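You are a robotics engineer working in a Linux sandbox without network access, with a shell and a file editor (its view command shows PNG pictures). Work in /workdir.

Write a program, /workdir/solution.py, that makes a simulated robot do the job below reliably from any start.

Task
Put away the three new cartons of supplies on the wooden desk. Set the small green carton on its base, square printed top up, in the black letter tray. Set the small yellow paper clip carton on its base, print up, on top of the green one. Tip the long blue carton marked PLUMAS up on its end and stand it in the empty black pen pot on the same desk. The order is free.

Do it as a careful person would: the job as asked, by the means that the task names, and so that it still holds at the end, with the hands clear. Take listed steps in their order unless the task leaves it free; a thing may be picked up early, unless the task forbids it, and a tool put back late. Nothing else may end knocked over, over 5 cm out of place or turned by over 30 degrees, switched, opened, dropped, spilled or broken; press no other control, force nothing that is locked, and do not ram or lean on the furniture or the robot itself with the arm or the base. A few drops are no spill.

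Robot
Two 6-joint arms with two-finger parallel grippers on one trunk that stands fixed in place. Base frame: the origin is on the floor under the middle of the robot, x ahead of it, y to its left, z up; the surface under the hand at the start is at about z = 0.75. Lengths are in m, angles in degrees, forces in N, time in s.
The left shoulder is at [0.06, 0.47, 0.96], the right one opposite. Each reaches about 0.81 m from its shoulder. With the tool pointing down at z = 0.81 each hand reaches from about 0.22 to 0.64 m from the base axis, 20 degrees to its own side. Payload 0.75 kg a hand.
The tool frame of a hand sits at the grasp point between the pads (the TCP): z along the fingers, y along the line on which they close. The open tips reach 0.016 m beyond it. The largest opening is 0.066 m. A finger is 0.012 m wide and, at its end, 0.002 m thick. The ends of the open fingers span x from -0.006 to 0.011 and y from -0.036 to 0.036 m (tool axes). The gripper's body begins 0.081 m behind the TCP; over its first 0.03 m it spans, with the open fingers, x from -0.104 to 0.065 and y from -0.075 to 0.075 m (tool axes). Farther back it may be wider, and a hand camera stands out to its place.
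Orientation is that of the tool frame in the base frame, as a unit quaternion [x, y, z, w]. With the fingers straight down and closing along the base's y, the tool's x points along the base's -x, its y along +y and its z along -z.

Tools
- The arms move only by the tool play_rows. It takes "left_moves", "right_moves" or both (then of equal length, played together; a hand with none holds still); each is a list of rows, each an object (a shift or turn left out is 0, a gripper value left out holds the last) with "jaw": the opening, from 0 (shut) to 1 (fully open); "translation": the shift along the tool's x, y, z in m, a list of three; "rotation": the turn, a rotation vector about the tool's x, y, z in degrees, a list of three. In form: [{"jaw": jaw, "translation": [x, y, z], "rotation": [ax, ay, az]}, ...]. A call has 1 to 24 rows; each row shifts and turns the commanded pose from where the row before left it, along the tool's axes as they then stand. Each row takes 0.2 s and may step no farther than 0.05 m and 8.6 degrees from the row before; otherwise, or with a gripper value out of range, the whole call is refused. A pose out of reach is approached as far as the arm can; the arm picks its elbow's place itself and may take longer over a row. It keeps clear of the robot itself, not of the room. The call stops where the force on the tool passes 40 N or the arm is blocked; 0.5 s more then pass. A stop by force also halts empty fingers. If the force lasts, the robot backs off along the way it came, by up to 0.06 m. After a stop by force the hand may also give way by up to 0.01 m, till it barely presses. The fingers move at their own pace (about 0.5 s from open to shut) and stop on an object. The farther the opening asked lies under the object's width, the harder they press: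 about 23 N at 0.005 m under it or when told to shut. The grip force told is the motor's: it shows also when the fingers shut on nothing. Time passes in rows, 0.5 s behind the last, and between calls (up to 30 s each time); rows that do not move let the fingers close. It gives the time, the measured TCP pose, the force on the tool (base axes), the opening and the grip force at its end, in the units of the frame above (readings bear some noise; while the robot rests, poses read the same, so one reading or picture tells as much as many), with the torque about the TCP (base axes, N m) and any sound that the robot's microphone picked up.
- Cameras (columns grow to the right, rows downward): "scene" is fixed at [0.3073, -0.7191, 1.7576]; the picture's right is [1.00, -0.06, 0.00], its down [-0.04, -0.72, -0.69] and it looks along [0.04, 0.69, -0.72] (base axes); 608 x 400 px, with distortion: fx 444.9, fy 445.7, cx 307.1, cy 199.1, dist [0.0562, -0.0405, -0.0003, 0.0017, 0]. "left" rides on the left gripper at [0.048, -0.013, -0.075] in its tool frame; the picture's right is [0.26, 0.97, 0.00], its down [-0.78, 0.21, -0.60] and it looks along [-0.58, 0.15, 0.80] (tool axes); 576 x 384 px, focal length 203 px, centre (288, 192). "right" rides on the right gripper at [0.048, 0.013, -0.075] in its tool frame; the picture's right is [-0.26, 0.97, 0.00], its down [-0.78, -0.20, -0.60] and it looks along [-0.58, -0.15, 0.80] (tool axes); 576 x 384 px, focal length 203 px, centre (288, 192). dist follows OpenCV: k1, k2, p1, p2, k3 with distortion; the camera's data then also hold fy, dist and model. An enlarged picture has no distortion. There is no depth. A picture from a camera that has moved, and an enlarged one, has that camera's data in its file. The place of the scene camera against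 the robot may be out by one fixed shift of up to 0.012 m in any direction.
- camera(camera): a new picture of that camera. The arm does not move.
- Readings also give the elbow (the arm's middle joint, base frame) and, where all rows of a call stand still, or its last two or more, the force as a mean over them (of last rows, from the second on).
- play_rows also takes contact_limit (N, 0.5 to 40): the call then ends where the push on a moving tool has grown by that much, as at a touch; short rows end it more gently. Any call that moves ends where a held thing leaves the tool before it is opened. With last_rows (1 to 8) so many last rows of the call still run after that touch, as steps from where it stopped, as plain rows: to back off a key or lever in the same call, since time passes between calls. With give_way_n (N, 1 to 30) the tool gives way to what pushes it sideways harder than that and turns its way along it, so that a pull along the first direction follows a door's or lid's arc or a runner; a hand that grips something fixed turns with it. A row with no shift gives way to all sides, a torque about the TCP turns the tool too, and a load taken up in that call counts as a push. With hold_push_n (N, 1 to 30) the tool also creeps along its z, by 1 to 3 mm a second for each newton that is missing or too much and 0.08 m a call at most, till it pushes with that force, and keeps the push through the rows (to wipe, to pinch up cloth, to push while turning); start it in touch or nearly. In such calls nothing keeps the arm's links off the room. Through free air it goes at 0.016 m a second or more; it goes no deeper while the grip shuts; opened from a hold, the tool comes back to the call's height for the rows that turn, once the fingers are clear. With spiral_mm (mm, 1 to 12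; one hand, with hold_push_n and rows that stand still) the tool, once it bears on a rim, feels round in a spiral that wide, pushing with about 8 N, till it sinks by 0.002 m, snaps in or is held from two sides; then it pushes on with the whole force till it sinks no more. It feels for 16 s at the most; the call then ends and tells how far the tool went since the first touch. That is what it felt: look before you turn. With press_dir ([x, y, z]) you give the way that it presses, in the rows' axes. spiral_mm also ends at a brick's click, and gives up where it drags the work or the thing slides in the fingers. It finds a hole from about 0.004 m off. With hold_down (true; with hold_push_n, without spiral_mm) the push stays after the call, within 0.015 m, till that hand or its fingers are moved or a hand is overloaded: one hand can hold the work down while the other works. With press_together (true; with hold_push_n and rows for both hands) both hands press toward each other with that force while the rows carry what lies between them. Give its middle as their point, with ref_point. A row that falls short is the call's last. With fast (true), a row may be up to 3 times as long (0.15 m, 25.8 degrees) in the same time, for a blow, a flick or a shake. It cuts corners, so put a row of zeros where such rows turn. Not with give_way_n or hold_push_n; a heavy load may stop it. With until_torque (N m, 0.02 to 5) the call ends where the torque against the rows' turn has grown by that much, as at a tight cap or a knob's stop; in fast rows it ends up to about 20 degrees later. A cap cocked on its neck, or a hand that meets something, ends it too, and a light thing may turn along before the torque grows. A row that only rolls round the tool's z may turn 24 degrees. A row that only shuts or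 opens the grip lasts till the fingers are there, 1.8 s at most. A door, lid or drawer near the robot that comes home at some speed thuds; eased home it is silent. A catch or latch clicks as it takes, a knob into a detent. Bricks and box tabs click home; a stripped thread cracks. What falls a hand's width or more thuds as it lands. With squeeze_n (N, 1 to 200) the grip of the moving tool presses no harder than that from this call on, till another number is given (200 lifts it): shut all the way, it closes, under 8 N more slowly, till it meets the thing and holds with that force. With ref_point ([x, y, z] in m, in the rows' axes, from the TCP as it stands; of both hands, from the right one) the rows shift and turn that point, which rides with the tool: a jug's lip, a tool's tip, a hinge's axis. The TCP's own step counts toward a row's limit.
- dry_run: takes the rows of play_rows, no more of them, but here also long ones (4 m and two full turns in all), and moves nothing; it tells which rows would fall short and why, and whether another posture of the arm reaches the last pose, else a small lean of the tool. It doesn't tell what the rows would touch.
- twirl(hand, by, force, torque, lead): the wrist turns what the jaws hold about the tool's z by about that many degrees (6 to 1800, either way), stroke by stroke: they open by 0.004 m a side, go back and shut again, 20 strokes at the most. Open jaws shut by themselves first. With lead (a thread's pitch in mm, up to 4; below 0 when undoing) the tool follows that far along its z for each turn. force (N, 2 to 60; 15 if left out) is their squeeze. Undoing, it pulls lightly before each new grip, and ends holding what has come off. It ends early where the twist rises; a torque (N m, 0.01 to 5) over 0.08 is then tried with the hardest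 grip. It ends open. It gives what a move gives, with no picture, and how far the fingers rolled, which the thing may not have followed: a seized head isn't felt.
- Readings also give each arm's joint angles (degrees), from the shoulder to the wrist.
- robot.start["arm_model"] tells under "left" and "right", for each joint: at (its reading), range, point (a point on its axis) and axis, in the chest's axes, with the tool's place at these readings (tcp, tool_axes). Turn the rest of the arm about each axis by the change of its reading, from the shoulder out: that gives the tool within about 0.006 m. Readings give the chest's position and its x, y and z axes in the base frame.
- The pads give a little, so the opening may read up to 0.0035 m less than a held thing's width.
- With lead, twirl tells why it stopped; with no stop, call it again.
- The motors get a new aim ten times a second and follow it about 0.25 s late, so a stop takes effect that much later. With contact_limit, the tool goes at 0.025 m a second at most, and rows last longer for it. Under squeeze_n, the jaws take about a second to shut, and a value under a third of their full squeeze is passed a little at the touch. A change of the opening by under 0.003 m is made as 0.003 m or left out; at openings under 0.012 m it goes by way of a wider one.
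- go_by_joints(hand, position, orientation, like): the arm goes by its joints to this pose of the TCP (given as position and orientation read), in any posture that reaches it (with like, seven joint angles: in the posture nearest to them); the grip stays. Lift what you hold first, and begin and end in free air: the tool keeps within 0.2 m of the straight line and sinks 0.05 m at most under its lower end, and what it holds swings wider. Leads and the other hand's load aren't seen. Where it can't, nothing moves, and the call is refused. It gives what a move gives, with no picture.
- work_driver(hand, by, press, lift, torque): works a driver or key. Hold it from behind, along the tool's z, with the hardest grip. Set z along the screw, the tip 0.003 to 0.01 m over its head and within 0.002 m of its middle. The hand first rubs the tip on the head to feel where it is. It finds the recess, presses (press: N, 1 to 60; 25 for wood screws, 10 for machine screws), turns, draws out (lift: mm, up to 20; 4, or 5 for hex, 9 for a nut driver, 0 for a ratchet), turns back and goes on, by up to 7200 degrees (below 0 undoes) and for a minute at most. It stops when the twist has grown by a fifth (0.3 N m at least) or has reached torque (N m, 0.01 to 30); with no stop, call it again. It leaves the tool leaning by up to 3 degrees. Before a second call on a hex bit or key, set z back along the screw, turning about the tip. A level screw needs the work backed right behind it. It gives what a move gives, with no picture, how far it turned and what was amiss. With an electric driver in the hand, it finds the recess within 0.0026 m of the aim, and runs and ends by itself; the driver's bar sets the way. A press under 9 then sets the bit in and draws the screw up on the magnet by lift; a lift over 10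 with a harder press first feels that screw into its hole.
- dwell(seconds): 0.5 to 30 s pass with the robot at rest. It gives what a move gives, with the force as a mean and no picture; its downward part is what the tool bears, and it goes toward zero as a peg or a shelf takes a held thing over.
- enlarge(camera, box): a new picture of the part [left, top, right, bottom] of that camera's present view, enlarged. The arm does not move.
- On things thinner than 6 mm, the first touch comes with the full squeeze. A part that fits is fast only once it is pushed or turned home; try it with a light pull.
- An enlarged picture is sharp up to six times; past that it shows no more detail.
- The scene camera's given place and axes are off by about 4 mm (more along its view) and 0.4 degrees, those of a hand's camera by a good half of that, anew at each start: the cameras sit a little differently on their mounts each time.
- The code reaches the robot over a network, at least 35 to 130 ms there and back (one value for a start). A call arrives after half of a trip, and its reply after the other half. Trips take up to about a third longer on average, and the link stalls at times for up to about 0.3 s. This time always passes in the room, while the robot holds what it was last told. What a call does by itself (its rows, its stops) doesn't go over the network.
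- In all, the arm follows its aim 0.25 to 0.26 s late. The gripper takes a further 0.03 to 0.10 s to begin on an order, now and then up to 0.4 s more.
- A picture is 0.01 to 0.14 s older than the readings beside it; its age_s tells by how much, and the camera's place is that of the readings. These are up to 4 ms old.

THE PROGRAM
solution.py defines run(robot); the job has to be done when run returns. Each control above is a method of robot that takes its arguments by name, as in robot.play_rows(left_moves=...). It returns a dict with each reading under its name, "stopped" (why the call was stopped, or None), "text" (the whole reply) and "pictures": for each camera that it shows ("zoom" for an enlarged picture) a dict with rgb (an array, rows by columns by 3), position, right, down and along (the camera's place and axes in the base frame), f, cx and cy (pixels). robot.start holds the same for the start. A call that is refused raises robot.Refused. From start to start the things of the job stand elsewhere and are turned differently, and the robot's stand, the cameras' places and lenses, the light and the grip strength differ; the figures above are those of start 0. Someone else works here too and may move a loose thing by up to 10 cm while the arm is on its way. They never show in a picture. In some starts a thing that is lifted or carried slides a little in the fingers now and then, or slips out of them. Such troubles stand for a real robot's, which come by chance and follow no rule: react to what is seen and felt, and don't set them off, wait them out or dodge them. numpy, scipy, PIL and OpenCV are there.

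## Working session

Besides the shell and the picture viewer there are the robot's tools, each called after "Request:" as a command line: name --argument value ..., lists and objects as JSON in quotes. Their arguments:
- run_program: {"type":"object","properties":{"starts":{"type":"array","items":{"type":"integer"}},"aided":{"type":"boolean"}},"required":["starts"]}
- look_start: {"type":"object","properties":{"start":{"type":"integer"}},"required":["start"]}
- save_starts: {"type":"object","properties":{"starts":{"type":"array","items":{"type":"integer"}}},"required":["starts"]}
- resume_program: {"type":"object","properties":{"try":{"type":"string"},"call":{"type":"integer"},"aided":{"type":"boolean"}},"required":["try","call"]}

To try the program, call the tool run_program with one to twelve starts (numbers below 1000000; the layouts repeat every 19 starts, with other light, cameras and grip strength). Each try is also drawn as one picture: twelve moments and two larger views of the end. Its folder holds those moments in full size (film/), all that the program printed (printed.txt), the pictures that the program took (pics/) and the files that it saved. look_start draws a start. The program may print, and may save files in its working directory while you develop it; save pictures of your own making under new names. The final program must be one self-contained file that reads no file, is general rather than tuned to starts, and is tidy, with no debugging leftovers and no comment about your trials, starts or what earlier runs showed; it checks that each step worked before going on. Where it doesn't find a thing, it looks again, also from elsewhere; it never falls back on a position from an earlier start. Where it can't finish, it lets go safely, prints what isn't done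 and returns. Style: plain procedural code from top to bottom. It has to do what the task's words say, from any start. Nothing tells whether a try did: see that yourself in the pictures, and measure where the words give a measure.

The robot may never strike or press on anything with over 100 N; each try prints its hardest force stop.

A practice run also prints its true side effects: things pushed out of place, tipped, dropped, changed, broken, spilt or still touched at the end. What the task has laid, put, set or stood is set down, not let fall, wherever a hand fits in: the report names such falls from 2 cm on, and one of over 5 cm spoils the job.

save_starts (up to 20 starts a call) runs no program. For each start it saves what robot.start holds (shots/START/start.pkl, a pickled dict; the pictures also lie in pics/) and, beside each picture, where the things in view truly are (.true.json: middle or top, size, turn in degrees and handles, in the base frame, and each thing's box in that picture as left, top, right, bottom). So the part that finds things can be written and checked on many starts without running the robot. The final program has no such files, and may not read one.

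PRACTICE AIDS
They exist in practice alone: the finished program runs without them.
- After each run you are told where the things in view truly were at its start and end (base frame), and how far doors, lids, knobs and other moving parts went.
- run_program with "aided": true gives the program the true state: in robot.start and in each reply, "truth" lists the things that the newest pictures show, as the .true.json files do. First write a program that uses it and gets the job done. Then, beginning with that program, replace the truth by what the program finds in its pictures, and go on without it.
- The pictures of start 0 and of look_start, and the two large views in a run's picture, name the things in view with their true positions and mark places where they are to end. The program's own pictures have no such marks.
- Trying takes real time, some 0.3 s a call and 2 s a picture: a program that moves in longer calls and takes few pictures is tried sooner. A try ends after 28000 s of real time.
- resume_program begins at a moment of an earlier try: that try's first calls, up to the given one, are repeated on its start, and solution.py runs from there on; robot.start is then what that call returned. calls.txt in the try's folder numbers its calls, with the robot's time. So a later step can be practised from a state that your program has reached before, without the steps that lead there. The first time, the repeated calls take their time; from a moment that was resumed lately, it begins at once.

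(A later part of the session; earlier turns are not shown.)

```bash
cd /workdir/dev && wc -l p*.py && cat p0_head.py p1*.py p2*.py
```

```text
   86 p0_head.py
  112 p1_geo.py
  187 p2_pic.py
  295 p3_find.py
  126 p4_room.py
  164 p5_move.py
  168 p6_look.py
  111 p7_plan.py
  222 p8_job.py
   38 probe2.py
   21 probe3.py
   17 probe4.py
   30 probe5.py
 1577 total
"""Put away three cartons: green into the letter tray, yellow onto green, blue upright into the pen pot.

Poses are 4 x 4 matrices in the base frame, lengths are in metres and angles in radians.
A carton's frame sits in its middle, with x along the lettering and z out of its printed top.
"""
import itertools

import cv2
import numpy as np
from scipy import ndimage
from scipy.optimize import least_squares
from scipy.spatial import KDTree
from scipy.spatial.transform import Rotation

# The things of the job.
DESK = 0.75
FLOOR = DESK + 0.004
SIZE = {"green": np.array([0.06, 0.06, 0.04]),
        "yellow": np.array([0.07, 0.048, 0.026]),
        "blue": np.array([0.155, 0.055, 0.024])}
TRAY = np.array([0.255, 0.345, 0.065])
PANEL, PANEL_MIDDLE = np.array([0.05, 0.45, 0.27]), np.array([0, 0, 0.227])  # the monitor, which is in the way
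POT_RADIUS, POT_HEIGHT = 0.04, 0.098
CIRCLE = np.array([(np.cos(angle), np.sin(angle), 0) for angle in np.radians(np.arange(0, 360, 7.5))])
RIM = CIRCLE * 0.0395 + [0, 0, 0.095]  # the middle line of the pot's solid rim
DESTINATION = {"green": "tray", "yellow": "green", "blue": "pot"}
COLOUR = {"green": (95, 175, 0.22), "yellow": (46, 66, 0.52), "blue": (195, 230, 0.33)}  # hues, least saturation
TINT = {"green": (-1, 1, 0), "yellow": (0, 1, -1), "blue": (-1, 0, 1)}  # mixes of red, green and blue that show it

# Each face of a carton: its normal, its print's right and down, and which of the prints it bears.
TOP, LONG_SIDE, SHORT_SIDE, BASE = range(4)
FACES = [(np.array(normal), np.array(right), np.array(down), kind) for normal, right, down, kind in [
    ((0, 0, 1), (1, 0, 0), (0, -1, 0), TOP),
    ((0, -1, 0), (1, 0, 0), (0, 0, -1), LONG_SIDE), ((0, 1, 0), (-1, 0, 0), (0, 0, -1), LONG_SIDE),
    ((1, 0, 0), (0, 1, 0), (0, 0, -1), SHORT_SIDE), ((-1, 0, 0), (0, -1, 0), (0, 0, -1), SHORT_SIDE),
    ((0, 0, -1), (1, 0, 0), (0, 1, 0), BASE)]]
CORNERS = np.array(list(itertools.product((-0.5, 0.5), repeat=3)))

#PRINTS#

# The robot.
SIDE = {"left": 1, "right": -1}
SHOULDER = {hand: np.array([0.06, 0.47 * side, 0.96]) for hand, side in SIDE.items()}
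UPPER_ARM, FOREARM, HAND, ELBOW_BEND = 0.3059, 0.3, 0.2, np.radians(11.31)
LOWEST = np.radians([-175, -75, 2, -175, -105, -175])
HIGHEST = np.radians([175, 70, 178, 175, 126, 175])
PLATE_MIDDLE, PLATE_SIZE = np.array([-0.04, 0.0, 0.813]), np.array([0.44, 1.22, 0.04])
OPENING = 0.066
PAD = np.array([0.004, 0.0, 0.011])  # midway between the spots where the fingertips bear
SQUEEZE = {"green": 13, "yellow": 13, "blue": 19}

# The outline of the right hand's open fingertips as its camera sees it; the left one is its mirror image.
TIP_OUTLINES = np.array([
    [(0.0166, -0.033, -0.008), (0.0091, -0.033, 0.0167), (-0.0011, -0.033, 0.0166), (-0.0089, -0.033, -0.02)],
    [(-0.0041, 0.033, -0.02), (-0.0011, 0.033, 0.0166), (0.0091, 0.033, 0.0167), (0.0181, 0.033, -0.008)]])
# Corners that enclose one finger, with y counted outward from its tip.
FINGER = np.array([(x, y, z) for xs, ys, z in [((-0.003, 0.011), (-0.001, 0.002), 0.018),
                                               ((-0.026, 0.029), (0.007, 0.027), -0.046),
                                               ((-0.022, 0.02), (0.008, 0.026), -0.072)] for x in xs for y in ys])
# Balls that enclose the open right gripper: x, y, z, radius, and how much closer than the rest each may come.
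HAND_BALLS = np.array(
    [(x, y * side, z, radius, leeway) for side in (1, -1) for x, y, z, radius, leeway in [
        (0.004, 0.035, 0.011, 0.005, 0.018), (0.003, 0.038, -0.003, 0.008, 0.012), (0.002, 0.043, -0.02, 0.013, 0.008),
        (0.012, 0.05, -0.045, 0.015, 0.004), (-0.014, 0.05, -0.045, 0.015, 0.004), (0, 0.05, -0.066, 0.018, 0),
        (-0.002, 0.058, -0.087, 0.023, 0), (-0.002, 0.025, -0.087, 0.023, 0), (-0.093, 0.008, -0.115, 0.025, 0)]]
    + [(0.051, 0.013, -0.084, 0.016, 0), (-0.06, 0, -0.122, 0.024, 0), (-0.013, 0, -0.112, 0.032, 0),
       (-0.005, 0, -0.155, 0.036, 0), (0, 0, -0.2, 0.042, 0)])
# Seven more balls each enclose the forearm and the upper arm.
BALL_RADII, BALL_LEEWAY = np.r_[HAND_BALLS[:, 3], [0.035] * 14], np.r_[HAND_BALLS[:, 4], [0] * 14]

# The grid on which the desk and the other things on it are mapped.
CELL = 0.0125
GRID_START, GRID_SHAPE = np.array([-0.5, -1.1, DESK + 0.025]), (130, 184, 14)

# Where the hands look from: degrees toward their own side, and tilt. At the first one they rest.
LOOKOUTS = [(-5, 22), (-45, 10), (40, 10), (100, 10), (70, -15), (10, -15), (-35, -15), (-75, 5)]
CARRY_HEIGHT = DESK + 0.125
TOO_COSTLY = 120

# What the program has learnt so far; run() fills it.
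known = {}


class Trouble(Exception):
    """A step did not work."""


# ---------------------------------------------------------------- poses and kinematics

def shift(offset):
    offset = np.asarray(offset, float)
    pose = np.tile(np.eye(4), offset.shape[:-1] + (1, 1))
    pose[..., :3, 3] = offset
    return pose


def lifted(pose, height):
    return shift([0, 0, height]) @ pose


def turn(axis, angle):
    pose = np.tile(np.eye(4), np.shape(angle) + (1, 1))
    i, j = (axis + 1) % 3, (axis + 2) % 3
    pose[..., i, i] = pose[..., j, j] = np.cos(angle)
    pose[..., j, i] = np.sin(angle)
    pose[..., i, j] = -np.sin(angle)
    return pose


def frame(axes, origin=(0, 0, 0)):
    pose = shift(origin)
    pose[:3, :3] = axes
    return pose


def apply(pose, points):
    return points @ pose[:3, :3].T + pose[:3, 3]


def rotation_between(first, second):
    """The turn from one pose to another as a rotation vector in base axes."""
    return Rotation.from_matrix(second[:3, :3] @ first[:3, :3].T).as_rotvec()


def apart(first, second):
    """Distance and angle between two poses."""
    return np.linalg.norm(first[:3, 3] - second[:3, 3]), np.linalg.norm(rotation_between(first, second))


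def nudged(pose, rotation, offset):
    """The pose turned about its own origin and shifted, both in base axes."""
    return frame(Rotation.from_rotvec(rotation).as_matrix() @ pose[:3, :3], pose[:3, 3] + offset)


def pointing_down(heading, tilt):
    """The tool with its fingers down, then tilted toward a heading."""
    return turn(2, heading) @ turn(1, np.pi - tilt)


def heading_from(hand, point):
    return np.arctan2(point[1] - SHOULDER[hand][1], point[0] - SHOULDER[hand][0])


def arm_frames(hand, joints):
    """Elbow, wrist and tool for one or many postures, in the robot's own frame."""
    q, sign = np.moveaxis(joints, -1, 0), -SIDE[hand]
    elbow = shift(SHOULDER[hand]) @ turn(2, sign * q[0]) @ turn(1, q[1] + ELBOW_BEND) @ shift([0, 0, UPPER_ARM])
    wrist = elbow @ turn(1, q[2] - ELBOW_BEND) @ shift([0, 0, FOREARM])
    tool = wrist @ turn(2, sign * q[3]) @ turn(1, q[4]) @ turn(2, sign * q[5]) @ shift([0, 0, HAND])
    return elbow, wrist, tool


def postures_for(hand, poses):
    """Both wrist solutions for one or many tool poses; NaN where the pose is out of reach."""
    poses, sign = np.linalg.inv(known["stand"]) @ poses, -SIDE[hand]
    x, y, z = np.moveaxis(poses[..., :3, 3] - HAND * poses[..., :3, 2] - SHOULDER[hand], -1, 0)
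    cosine = (x * x + y * y + z * z - UPPER_ARM ** 2 - FOREARM ** 2) / (2 * UPPER_ARM * FOREARM)
    bend, heading = np.arccos(np.where(abs(cosine) < 1, cosine, np.nan)), np.arctan2(y, x)
    lean = np.arctan2(np.hypot(x, y), z) - np.arctan2(FOREARM * np.sin(bend), UPPER_ARM + FOREARM * cosine)
    wrist = turn(1, -lean - bend) @ turn(2, -heading) @ poses
    return np.stack([np.stack([sign * heading, lean - ELBOW_BEND, bend + ELBOW_BEND,
                               sign * np.arctan2(flip * wrist[..., 1, 2], flip * wrist[..., 0, 2]),
                               flip * np.arccos(np.clip(wrist[..., 2, 2], -1, 1)),
                               sign * np.arctan2(flip * wrist[..., 2, 1], -flip * wrist[..., 2, 0])], -1)
                     for flip in (1, -1)], -2)


def read_joints(hand, reading):
    return np.radians(np.delete(reading[hand + "_joint angles"], 2))


def read_pose(hand, reading):
    return frame(Rotation.from_quat(reading[hand + "_orientation"]).as_matrix(), reading[hand + "_position"])


def true_pose(hand, reading, offsets):
    """Where the tool is if the joints stand that far from their readings."""
    as_read, as_is = arm_frames(hand, read_joints(hand, reading) + np.outer([0, 1], offsets))[2]
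    return known["stand"] @ read_pose(hand, reading) @ np.linalg.inv(as_read) @ as_is


def tool_pose(hand):
    return true_pose(hand, known["reading"], known["offsets"][hand])


def posture(hand):
    return read_joints(hand, known["reading"]) + known["offsets"][hand]


def arm_balls(hand, joints):
    """Middles of the balls that enclose the gripper, the forearm and the upper arm, and the tool's pose."""
    elbow, wrist, tool = (known["stand"] @ part for part in arm_frames(hand, joints))
    balls = HAND_BALLS[:, :3] * [1, -SIDE[hand], 1]
    gripper = balls @ np.swapaxes(tool[..., :3, :3], -1, -2) + tool[..., None, :3, 3]
    elbow, wrist, along = elbow[..., None, :3, 3], wrist[..., None, :3, 3], np.linspace(0, 0.84, 7)[:, None]
    links = [elbow + along * (wrist - elbow), elbow + along * (SHOULDER[hand] - elbow)]
    return np.concatenate([gripper] + links, -2), tool


# ---------------------------------------------------------------- pictures

def eye_of(picture):
    return frame(np.column_stack([picture["right"], picture["down"], picture["along"]]), picture["position"])


def placed(view):
    """The view with its camera where the latest calibration puts it."""
    hand = view["camera"]
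    if hand == "scene":
        return dict(view, eye=shift(known["scene_shift"]) @ eye_of(view))
    return dict(view, eye=true_pose(hand, view["reading"], known["offsets"][hand]) @ known["mount"][hand])


def views_of(camera):
    return [placed(view) for view in known["views"] if view["camera"] == camera]


def project(view, points):
    """Pixel column and row of points; points behind the camera land far outside the picture."""
    local = (points - view["eye"][:3, 3]) @ view["eye"][:3, :3]
    x, y = (local[..., i] / np.maximum(local[..., 2], 1e-3) for i in (0, 1))
    if view.get("dist") is not None:
        k1, k2, p1, p2, k3 = view["dist"]
        r = np.minimum(x * x + y * y, 1.5)
        gain = 1 + r * (k1 + r * (k2 + r * k3))
        x, y = (x * gain + 2 * p1 * x * y + p2 * (r + 2 * x * x), y * gain + 2 * p2 * x * y + p1 * (r + 2 * y * y))
    pixels = np.stack([view["f"] * x + view["cx"], view.get("fy", view["f"]) * y + view["cy"]], -1) - 0.5
    return np.clip(pixels, -2e4, 2e4)


def at_height(view, pixel, height):
    """The point at a given height that a pixel shows."""
    ray = view["eye"][:3, :3] @ [(pixel[0] - view["cx"]) / view["f"], (pixel[1] - view["cy"]) / view["f"], 1]
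    return view["eye"][:3, 3] + ray * (height - view["eye"][2, 3]) / min(ray[2], -1e-3)


def pixels_per_metre(view, point):
    return view["f"] / max((point - view["eye"][:3, 3]) @ view["eye"][:3, 2], 0.02)


def sample(image, pixels):
    """The image at a two-dimensional array of pixels, zero outside it."""
    return cv2.remap(image.astype(np.float32, copy=False), pixels.astype(np.float32), None, cv2.INTER_LINEAR)


def blur(image, sigma):
    return cv2.GaussianBlur(image.astype(np.float32), (0, 0), float(np.clip(sigma, 0.4, 25)))


def disc(radius):
    return cv2.getStructuringElement(cv2.MORPH_ELLIPSE, (2 * int(radius) + 1,) * 2)


def paint_out(mask, view, corners):
    cv2.fillConvexPoly(mask, cv2.convexHull(np.round(project(view, corners)).astype(np.int32)), 0)


def unblocked(view):
    """1 where the picture shows the room, 0 where the robot is in the way."""
    mask, reading = np.ones(view["rgb"].shape[:2], np.uint8), view["reading"]
    for hand in SIDE:
        if hand == view["camera"]:
            tool = view["eye"] @ np.linalg.inv(known["mount"][hand])
            for side in (1, -1):
                paint_out(mask, view, apply(tool, (FINGER + [0, reading[hand + "_width"] / 2, 0]) * [1, side, 1]))
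            continue
        middles = arm_balls(hand, read_joints(hand, reading) + known["offsets"][hand])[0]
        for middle, radius in zip(np.vstack([middles, SHOULDER[hand], SHOULDER[hand] - [0, 0, 0.07]]),
                                  np.r_[BALL_RADII + 0.015, 0.08, 0.09]):
            if (middle - view["eye"][:3, 3]) @ view["eye"][:3, 2] > 0.1:
                centre = np.round(project(view, middle)).astype(int).tolist()
                cv2.circle(mask, centre, int(radius * pixels_per_metre(view, middle)), 0, -1)
    return mask


def view_from(camera, picture):
    view = placed(dict(picture, camera=camera, reading=known["reading"]))
    return dict(view, open=unblocked(view))


def take_view(robot, camera):
    return view_from(camera, robot.camera(camera=camera)["pictures"][camera])


def take_close_up(robot, camera, point, radius):
    """An enlarged picture of what lies within a radius of a point."""
    view = view_from(camera, known["lens"][camera])
    full = np.array(view["rgb"].shape[1::-1])
    half = full / 2 * np.clip(2 * radius * pixels_per_metre(view, point) / full[1], 1 / 6, 0.95)
    middle = np.clip(project(view, point), half, full - half)
    box = np.round(np.r_[middle - half, middle + half]).astype(int).tolist()
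    return view_from(camera, robot.enlarge(camera=camera, box=box)["pictures"]["zoom"])


def hide(view, corners):
    """The view without the part that a thing with these corners covers."""
    mask = view["open"].copy()
    paint_out(mask, view, corners)
    return dict(view, open=mask)


def past_load(view):
    for hand, (name, in_tool) in known["held"].items():
        view = hide(view, apply(tool_pose(hand) @ in_tool, CORNERS * (SIZE[name] + 0.003)))
    return view


def past_pot(view):
    if "pot" not in known["poses"] or view["camera"] == "scene":
        return view
    foot = known["poses"]["pot"][:3, 3]
    front = foot + CIRCLE[CIRCLE @ (view["eye"][:3, 3] - foot) > 0] * (POT_RADIUS + 0.002)
    corners = np.vstack([front + [0, 0, height] for height in np.linspace(0, POT_HEIGHT + 0.004, 8)])
    ahead = (corners - view["eye"][:3, 3]) @ view["eye"][:3, 2] > 0.01
    return hide(view, corners[ahead]) if ahead.any() else view


def hue_saturation_value(view):
    return np.moveaxis(cv2.cvtColor(blur(view["rgb"], 0.6) / 255, cv2.COLOR_RGB2HSV), -1, 0)


def wood_and_dark(view):
    """Masks of the bare desk and of the dark things, which are all that stands tall on or over it."""
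    hue, saturation, value = hue_saturation_value(view)
    wood = (hue > 24) & (hue < 48) & (saturation > 0.24) & (saturation < 0.68) & (value > 0.33)
    printed = (hue > 46) & (hue < 235) & (saturation > 0.33) & (value > 0.33)
    return wood, ~(wood | printed | (value > 0.58))


# ---------------------------------------------------------------- calibration

def calibrate_mount(hand, views):
    """Shift the hand's camera so that the fingertips lie where its pictures show them."""
    brightest = blur(np.max([view["rgb"].max(2) for view in views], 0), 0.7)
    outlines, along = TIP_OUTLINES * [1, -SIDE[hand], 1], np.linspace(0.15, 0.9, 12)[:, None, None, None]
    points = (outlines[:, :-1] + along * np.diff(outlines, axis=1)).reshape(12, 6, 3)
    view, moved = dict(views[0], eye=known["mount"][hand]), np.zeros(3)
    for reach in (16, 8, 4, 3):
        pixels = project(view, points - moved)
        run = pixels[-1] - pixels[0]
        outward = run[:, ::-1] * [-SIDE[hand], SIDE[hand]] / np.linalg.norm(run, axis=1, keepdims=True)
        pixels, outward = pixels.reshape(-1, 2), np.tile(outward, (12, 1))
        steps = np.arange(-reach, reach, 0.25)
        profiles = sample(brightest, pixels[:, None] + steps[:, None] * outward[:, None])
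        rises = profiles[:, 4:] - profiles[:, :-4]
        edges, clear = pixels + steps[rises.argmax(1) + 2, None] * outward, rises.max(1) > 12

        def misses(offset):
            across = ((project(view, points.reshape(-1, 3) - offset) - edges) * outward).sum(1)
            return np.r_[across[clear], offset / 0.01]

        moved = least_squares(misses, moved, loss="cauchy", x_scale=0.001).x
    known["mount"][hand] = shift(moved) @ known["mount"][hand]


def resting(name, pose, surface=DESK):
    """The pose set down flat on the face that is lowest."""
    axis = np.argmax(abs(pose[2, :3]))
    level = Rotation.align_vectors([[0, 0, np.sign(pose[2, axis])]], [pose[:3, axis]])[0].as_rotvec()
    return nudged(pose, level, [0, 0, surface + SIZE[name][axis] / 2 - pose[2, 3]])


def calibrate_joints(hand):
    """Find the joint offsets with which the cartons that this hand has seen lie flat and stay where they are."""
    sightings = known["sightings"][hand]

    def seen_with(offsets):
        return [true_pose(hand, reading, offsets) @ in_tool for _, reading, in_tool in sightings]

    before = seen_with(known["offsets"][hand])
    unmoved = [i for i in range(1, len(before))
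               if sightings[i - 1][0] == sightings[i][0] and np.less(apart(*before[i - 1:i + 1]), [0.025, 0.15]).all()]

    def misses(offsets):
        rows, poses = [offsets / np.radians([0.7, 0.7, 0.8, 1.5, 1.5, 3.5])], seen_with(offsets)
        for (name, _, _), pose in zip(sightings, poses):
            flat = resting(name, pose)
            rows += [rotation_between(pose, flat) / 0.01, [(pose[2, 3] - flat[2, 3]) / 0.0015]]
        for i in unmoved:
            rows += [rotation_between(poses[i - 1], poses[i])[2:] / 0.01, (poses[i] - poses[i - 1])[:3, 3] / 0.0015]
        return np.concatenate(rows)

    rough = least_squares(misses, known["offsets"][hand], loss="soft_l1", f_scale=2, x_scale=0.01).x
    known["offsets"][hand] = least_squares(misses, rough, loss="cauchy", f_scale=3, x_scale=0.01).x
```

```bash
cd /workdir/dev && cat p3_find.py
```

```text
# ---------------------------------------------------------------- finding the cartons

def face_grid(name, face, step, margin=0):
    """Points that cover a face, and a margin of so many steps round it, in the rows and columns of its print."""
    normal, right, down, kind = face
    across = []
    for length in abs(np.array([right, down])) @ SIZE[name] + 2 * BASE_MARGIN * (kind == BASE):
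        count = round(length / step)
        across.append((np.arange(-margin, count + margin) + 0.5) * length / count - length / 2)
    u, v = np.meshgrid(*across)
    return normal * SIZE[name] / 2 + u[..., None] * right + v[..., None] * down


def print_of(name, face, shape):
    fine = cv2.resize(PRINTS[name][face[3]], None, fx=4, fy=4, interpolation=cv2.INTER_CUBIC)
    return cv2.resize(fine, shape[::-1], interpolation=cv2.INTER_AREA)


def shades(view, name, plain):
    """The picture in the colour that best shows a carton's plain base, or else its prints."""
    return view["rgb"] @ np.float32(TINT[name]) if plain else view["rgb"][..., 0]


def facing(view, name, face, pose):
    """The cosine of the angle at which the camera looks onto a face."""
    sight = view["eye"][:3, 3] - apply(pose, face[0] * SIZE[name] / 2)
    return sight @ pose[:3, :3] @ face[0] / np.linalg.norm(sight)


def compare_face(view, layers, name, face, pose, step, sigma):
    """Picture against print on one face: differences, their change with the pose, weight and likeness."""
    eye, points = view["eye"], apply(pose, face_grid(name, face, step))
    seen = sample(layers, project(view, points))
    usable = np.pad(seen[1:-1, 1:-1, 3] > 0.99, 1)
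    if usable.mean() < 0.15:
        return None
    local = (points - eye[:3, 3]) @ eye[:3, :3]
    depth = np.maximum(local[..., 2:], 1e-3)
    slope = np.dstack([seen[..., 1:3], -(seen[..., 1:3] * local[..., :2] / depth).sum(2)])
    slope = slope * view["f"] / depth @ eye[:3, :3].T
    stack = np.dstack([seen[..., 0], print_of(name, face, usable.shape), np.cross(points - pose[:3, 3], slope), slope,
                       np.ones(usable.shape)]).astype(np.float32) * usable[..., None]
    detail, shading = (cv2.GaussianBlur(stack, (0, 0), width * sigma / step, borderType=cv2.BORDER_CONSTANT)[usable]
                       for width in (1, 4))
    stack = detail[:, :-1] / detail[:, -1:] - shading[:, :-1] / shading[:, -1:]
    light, ink, change = stack[:, 0], stack[:, 1], stack[:, 2:]
    light_size, ink_size = np.linalg.norm(light) + 1e-6, np.linalg.norm(ink) + 1e-6
    change = (change - np.outer(light, light @ change) / light_size ** 2) * ink_size / light_size
    likeness = (light @ ink / light_size / ink_size) ** (3 if face[3] == BASE else 1)
    return light * ink_size / light_size - ink, change, facing(view, name, face, pose), likeness


def fit_carton(view, name, pose, sigmas):
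    """Move the pose till the carton's prints match the picture, ever less blurred. Gives it and a likeness up to 1."""
    surface, likeness = pose[2, 3] - abs(pose[2, :3]) @ SIZE[name] / 2, 0
    for sigma in sigmas:
        step, layers = min(sigma, 0.002), {}
        for _ in range(10):
            faces = [(face, face[3] == BASE) for face in FACES if facing(view, name, face, pose) > 0.15]
            for plain in {plain for _, plain in faces} - set(layers):
                image = blur(shades(view, name, plain), 0.45 * step * pixels_per_metre(view, pose[:3, 3]))
                layers[plain] = np.dstack([image, *np.gradient(image)[::-1], view["open"]]).astype(np.float32)
            faces = [compare_face(view, layers[plain], name, face, pose, step, sigma) for face, plain in faces]
            faces = [face for face in faces if face]
            if not faces:
                return pose, 0
            normal, right_side = np.diag([2e7 * sigma ** 2] * 3 + [4000] * 3), np.zeros(6)
            for differences, change, weight, alike in faces:
                weighted = change.T * 100 * weight ** 2 * max(alike, 0.1) / (1 + (differences / 0.15) ** 2)
                normal, right_side = normal + weighted @ change, right_side - weighted @ differences
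            correction = np.linalg.solve(normal, right_side)
            pose = nudged(pose, correction[:3], correction[3:])
            areas = np.array([len(differences) * (weight * step) ** 2 for differences, _, weight, _ in faces])
            likeness = areas @ [face[3] for face in faces] / max(areas.sum(), 3e-4)
            if abs(correction[3:]).max() < 0.03 * sigma and abs(correction[:3]).max() < sigma:
                break
    if np.linalg.norm(pose[:3, 3] - view["eye"][:3, 3]) > 0.35:
        # From afar the distance is uncertain, so the carton is slid along the line of sight onto its surface.
        flat, sight = resting(name, pose, surface), pose[:3, 3] - view["eye"][:3, 3]
        share = (flat[2, 3] - pose[2, 3]) / sight[2]
        return frame(flat[:3, :3], pose[:3, 3] + share * sight), likeness * (abs(share) < 0.2)
    return pose, likeness


def match_face(view, name, face, poses, reach):
    """Slide a face's print over the picture in that face's plane, for each pose. Gives the best poses first."""
    step, found = 0.003, []
    margin = int(reach / step)
    image = blur(shades(view, name, face[3] == BASE), 0.9 * step * pixels_per_metre(view, poses[0][:3, 3]))
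    layers = np.dstack([image * view["open"], view["open"]])
    grid = face_grid(name, face, step, margin)
    ink = blur(print_of(name, face, face_grid(name, face, step).shape[:2]), 0.9)
    for pose in poses:
        light, shown = cv2.split(sample(layers, project(view, apply(pose, grid))))
        area, inks, ink_squares, lights, products, light_squares = (
            cv2.matchTemplate(picture, ink ** power, cv2.TM_CCORR) for picture, power in (
                (shown + 1e-4, 0), (shown, 1), (shown, 2), (light, 0), (light, 1), (light ** 2 / (shown + 1e-4), 0)))
        spread = np.maximum(ink_squares - inks ** 2 / area, 1) * np.maximum(light_squares - lights ** 2 / area, 1000)
        scores = (products - inks * lights / area) / np.sqrt(spread) * (abs(area) / ink.size) ** 0.25
        _, score, _, (column, row) = cv2.minMaxLoc(scores)
        found.append((score, pose @ shift(grid[row, column] - grid[margin, margin])))
    return [pose for _, pose in sorted(found, key=lambda entry: -entry[0])]


def best_fit(view, name, poses):
    """The carton's pose, starting from some guesses, or None. Its sides look alike, so it is also tried turned."""
    rough = sorted((fit_carton(view, name, pose, (0.0035, 0.002)) for pose in poses), key=lambda entry: -entry[1])
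    pose, likeness = max((fit_carton(view, name, pose, (0.001, 0.001)) for pose, _ in rough[:2]),
                         key=lambda entry: entry[1])
    for twin in pose @ turn(2, np.radians([90, 180, 270] if name == "green" else [180])):
        if likeness < 0.93 and (other := fit_carton(view, name, twin, (0.0035, 0.002, 0.001)))[1] > likeness + 0.05:
            pose, likeness = other
    return pose if likeness > 0.7 else None


def refind_carton(view, name, pose, reach=0.03):
    """The carton close to a pose that it had, or None."""
    face = max(FACES, key=lambda face: pose[2, :3] @ face[0])
    turned = [nudged(pose, [0, 0, angle], 0) for angle in np.radians([-8, 0, 8])]
    return best_fit(view, name, [pose] + match_face(view, name, face, turned, reach)[:2])


def search_carton(view, name, point, surface):
    """The carton near a point, turned any way and lying on any face, or None."""
    for faces in (FACES[:1], FACES[1:]):
        guesses = []
        for face in faces:
            normal, right, down, _ = face
            middle = [point[0], point[1], surface + abs(normal) @ SIZE[name] / 2]
            poses = shift(middle) @ turn(2, np.radians(np.arange(0, 360, 8))) @ frame([right, -down, normal])
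            guesses += match_face(view, name, face, poses, 0.3 * SIZE[name][0] + 0.02)[:3]
        pose = best_fit(view, name, guesses)
        if pose is not None:
            return pose
    return None


def inside_desk(points):
    """How far points lie inside the desk's outline, seen from above."""
    cells = np.moveaxis((points - GRID_START) / CELL, -1, 0)
    return ndimage.map_coordinates(known["desk"], cells[:2], order=1, mode="nearest")


def from_shoulders(points):
    return np.min([np.linalg.norm((points - shoulder)[..., :2], axis=-1) for shoulder in SHOULDER.values()], 0)


def outside_plate(points):
    return (abs(points - PLATE_MIDDLE)[..., :2] - PLATE_SIZE[:2] / 2).max(-1)


def on_desk(points):
    """Which points lie over the desk and near enough to a shoulder."""
    return (from_shoulders(points) < 0.95) & (inside_desk(points[None])[0] > -0.04)


def colour_spots(view, name):
    """Where on the desk patches of the carton's colour lie, the likeliest first."""
    hue, saturation, value = hue_saturation_value(view)
    low, high, least = COLOUR[name]
    mask = ((hue > low) & (hue < high) & (saturation > least) & (value > 0.25)) * view["open"]
    wood, spots = wood_and_dark(view)[0], []
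    count, labels = cv2.connectedComponents(cv2.dilate(mask, disc(3)))
    for label in range(1, count):
        rows, columns = np.nonzero((labels == label) * mask)
        point = at_height(view, (columns.mean(), rows.mean()), DESK + SIZE[name][2] * 0.7)
        share = len(rows) / pixels_per_metre(view, point) ** 2 / (SIZE[name][0] * SIZE[name][1])
        if len(rows) >= 6 and 0.02 < share < 3 and on_desk(point):
            ring = cv2.dilate((labels == label).astype(np.uint8), disc(4)) > (labels == label)
            spots.append((abs(np.log(share / 0.55)) - 2 * wood[ring].mean(), point))
    return [point for _, point in sorted(spots, key=lambda entry: entry[0])]


# ---------------------------------------------------------------- finding the tray, the monitor and the pot

def desk_cells(step, height):
    """A grid over all that the arms can reach, at one height."""
    ends = GRID_START + CELL * np.array(GRID_SHAPE)
    x, y = np.meshgrid(np.arange(GRID_START[0], ends[0], step), np.arange(GRID_START[1], ends[1], step), indexing="ij")
    return np.dstack([x, y, np.full(x.shape, height)])


def behind_plate(view, points):
    """Which points lie under the robot's plate or are hidden by it."""
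    eye, top = view["eye"][:3, 3], PLATE_MIDDLE[2] + PLATE_SIZE[2] / 2
    through = points + (eye - points) * (top - points[..., 2:]) / (eye[2] - points[..., 2:])
    return np.minimum(outside_plate(points), outside_plate(through)) < 0.02


def outline_of(view, name, poses):
    """For each pose of the tray or the monitor, points along its four edges as the camera sees them, and the way out."""
    size, normal = (TRAY, np.eye(3)[2]) if name == "tray" else (PANEL, np.eye(3)[0])
    outs = np.repeat([out for out in np.vstack([np.eye(3), -np.eye(3)]) if out @ normal == 0], 9, axis=0)
    edges = (outs / 2 + np.tile(np.linspace(-0.45, 0.45, 9), 4)[:, None] * np.cross(outs, normal)) * size
    points, outward = (vectors @ poses[:, :3, :3].swapaxes(1, 2) for vectors in (edges, outs))
    points += poses[:, None, :3, 3]
    if name == "monitor":
        return points + PANEL_MIDDLE, outward
    # Of the tray's far walls the top shows against the desk, of the near ones the foot. Its front wall is low.
    far = ((view["eye"][:3, 3] - points) * outward).sum(2) < 0
    points[..., 2] += TRAY[2] * np.where(outs[:, 1] < 0, 0.3, 1) * far
    return points, outward


def outline_contrast(view, name, poses, width):
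    """For each pose of the tray or the monitor, how much of its outline is dark inside and bright outside."""
    dark = wood_and_dark(view)[1].astype(np.uint8)
    dark = cv2.morphologyEx(dark, cv2.MORPH_CLOSE, disc(4))
    layers, scores = np.dstack([dark, view["open"]]).astype(np.float32), 0
    points, outward = outline_of(view, name, poses)
    for offset in (width / 3, width):
        inner, outer = (sample(layers, project(view, points + side * offset * outward)) for side in (-1, 1))
        scores += ((inner - outer)[..., 0] * inner[..., 1] * outer[..., 1]).mean(1) / 2
    return scores


def fit_outline(views, name, near, reach):
    """The pose of the tray or the monitor within a reach of another, and how well it fits."""
    pose = near
    for span, step, turns in ((reach, 0.015, np.arange(-24, 25, 6)), (0.016, 0.004, np.arange(-4.5, 5, 1.5))):
        steps = np.arange(-round(span / step), round(span / step) + 1) * step
        x, y, angle = (grid.ravel() for grid in np.meshgrid(steps, steps, np.radians(turns)))
        poses = shift(np.column_stack([x, y, 0 * x])) @ pose @ turn(2, angle)
        scores = np.sum([outline_contrast(view, name, poses, 3 * step) for view in views], 0)
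        change = np.linalg.norm((poses - near)[:, :3] * [0.15, 0, 0, 1], axis=(1, 2))
        best = np.argmax(scores - 0.4 * change)
        pose = poses[best]
    return pose, scores[best]


def search_outline(views, name):
    """The tray or the monitor anywhere on the desk, or None."""
    cells, dark, bright = desk_cells(0.025, DESK), 0, 0
    middles = cells + PANEL_MIDDLE * (name == "monitor")
    for view in views:
        mask, pixels = wood_and_dark(view)[1], project(view, middles)
        shown = True if name == "monitor" else ~behind_plate(view, cells)
        dark, bright = (total + sample(part * view["open"], pixels) * shown
                        for total, part in ((dark, mask), (bright, ~mask)))
    likely = np.uint8((dark > 2 * bright) & on_desk(cells) & (outside_plate(cells) > 0))
    likely = cv2.erode(likely, disc(2)) if name == "tray" else cv2.dilate(likely, disc(1))
    if not likely.any():
        return None
    poses = turn(2, np.radians(np.arange(0, 360 if name == "tray" else 180, 15)))[:, None] @ shift(cells[likely > 0])
    scores = [sum(outline_contrast(view, name, turned, 0.06) for view in views) for turned in poses]
    pose = fit_outline(views, name, poses.reshape(-1, 4, 4)[np.argmax(scores)], 0.03)[0]
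    scores = sorted(fit_outline([view], name, pose, 0.03)[1] for view in views)
    return pose if (scores[-1] > 0.45 if name == "tray" else sum(scores[-2:]) > 0.6) else None


def rim_contrast(view, feet, step):
    """For each place of the pot's foot, how clearly its rim shows as an even dark band with an edge on both sides."""
    light = np.log(blur(view["rgb"][..., 0], 0.4 * step * pixels_per_metre(view, feet.mean(0))) + 25)
    layers, points = np.dstack([light, view["open"]]).astype(np.float32), feet[:, None] + RIM
    across = np.cross(np.cross([0, 0, 1], CIRCLE), points - view["eye"][:3, 3])
    across /= np.linalg.norm(across, axis=2, keepdims=True)
    half = 0.003 * abs(across[..., 2:]) + 0.0011 * np.linalg.norm(across[..., :2], axis=2, keepdims=True)
    band, beside = (np.array([sample(layers, project(view, points + side * out * across)) for side in (1, -1)])
                    for out in (np.maximum(half - 0.8 * step, 0), half + 0.8 * step))
    shown = beside[..., 1].min(0) > 0.99
    count = np.maximum(shown.sum(1, keepdims=True), 1)
    uneven = abs(band[..., 0] - (band[..., 0].mean(0) * shown).sum(1, keepdims=True) / count)
    rise = beside[..., 0] - band[..., 0]
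    contrast = (np.clip(rise, 0, 0.7) + np.clip(-rise, 0, 0.25) - 0.7 * uneven).mean(0)
    return (contrast * shown).sum(1) / np.maximum(count[:, 0], len(RIM) / 2)


def fit_pot(view, near, reach):
    """The pose of the pot's foot within a reach of a point, or None."""
    foot = np.array([near[0], near[1], DESK])
    close = np.linalg.norm(foot - view["eye"][:3, 3]) < 0.42
    for span, step, depth in ((reach, 0.002, 0), (0.004, 0.001, 0.012 * close), (0.001, 0.0003, 0.003 * close)):
        steps, sight = np.arange(-span, span + step / 2, step), foot + RIM.mean(0) - view["eye"][:3, 3]
        x, y, nearer = (grid.reshape(-1, 1) for grid in np.meshgrid(steps, steps, np.unique(np.linspace(-depth, depth, 11))))
        feet = foot + np.hstack([x, y, 0 * x]) + nearer * sight / np.linalg.norm(sight)
        scores = rim_contrast(view, feet, max(step, 0.001))
        foot = feet[np.argmax(scores - 300 * (feet[:, 2] - DESK) ** 2)]
    return shift([foot[0], foot[1], DESK]) if scores.max() > 0.17 else None


def pot_spots(view):
    """Places where a dark foot stands alone on the desk under a dark ring, the likeliest first."""
    cells = desk_cells(0.004, DESK)
    wood, dark = (sample(mask * view["open"], project(view, cells)) * ~behind_plate(view, cells)
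                  for mask in wood_and_dark(view))
    around = disc(17) - np.pad(disc(12), 5)
    scores = cv2.filter2D(dark, -1, disc(8) / disc(8).sum()) ** 2 * cv2.filter2D(wood, -1, around / around.sum())
    likely = scores > max(0.1, np.quantile(scores, 0.98))
    if not likely.any():
        return []
    scores[likely] *= rim_contrast(view, cells[likely], 0.004)
    peaks = likely & (scores == ndimage.maximum_filter(scores * likely, 17)) & (scores > 0.015)
    return [point for point in cells[peaks][np.argsort(-scores[peaks])] if on_desk(point)]
```

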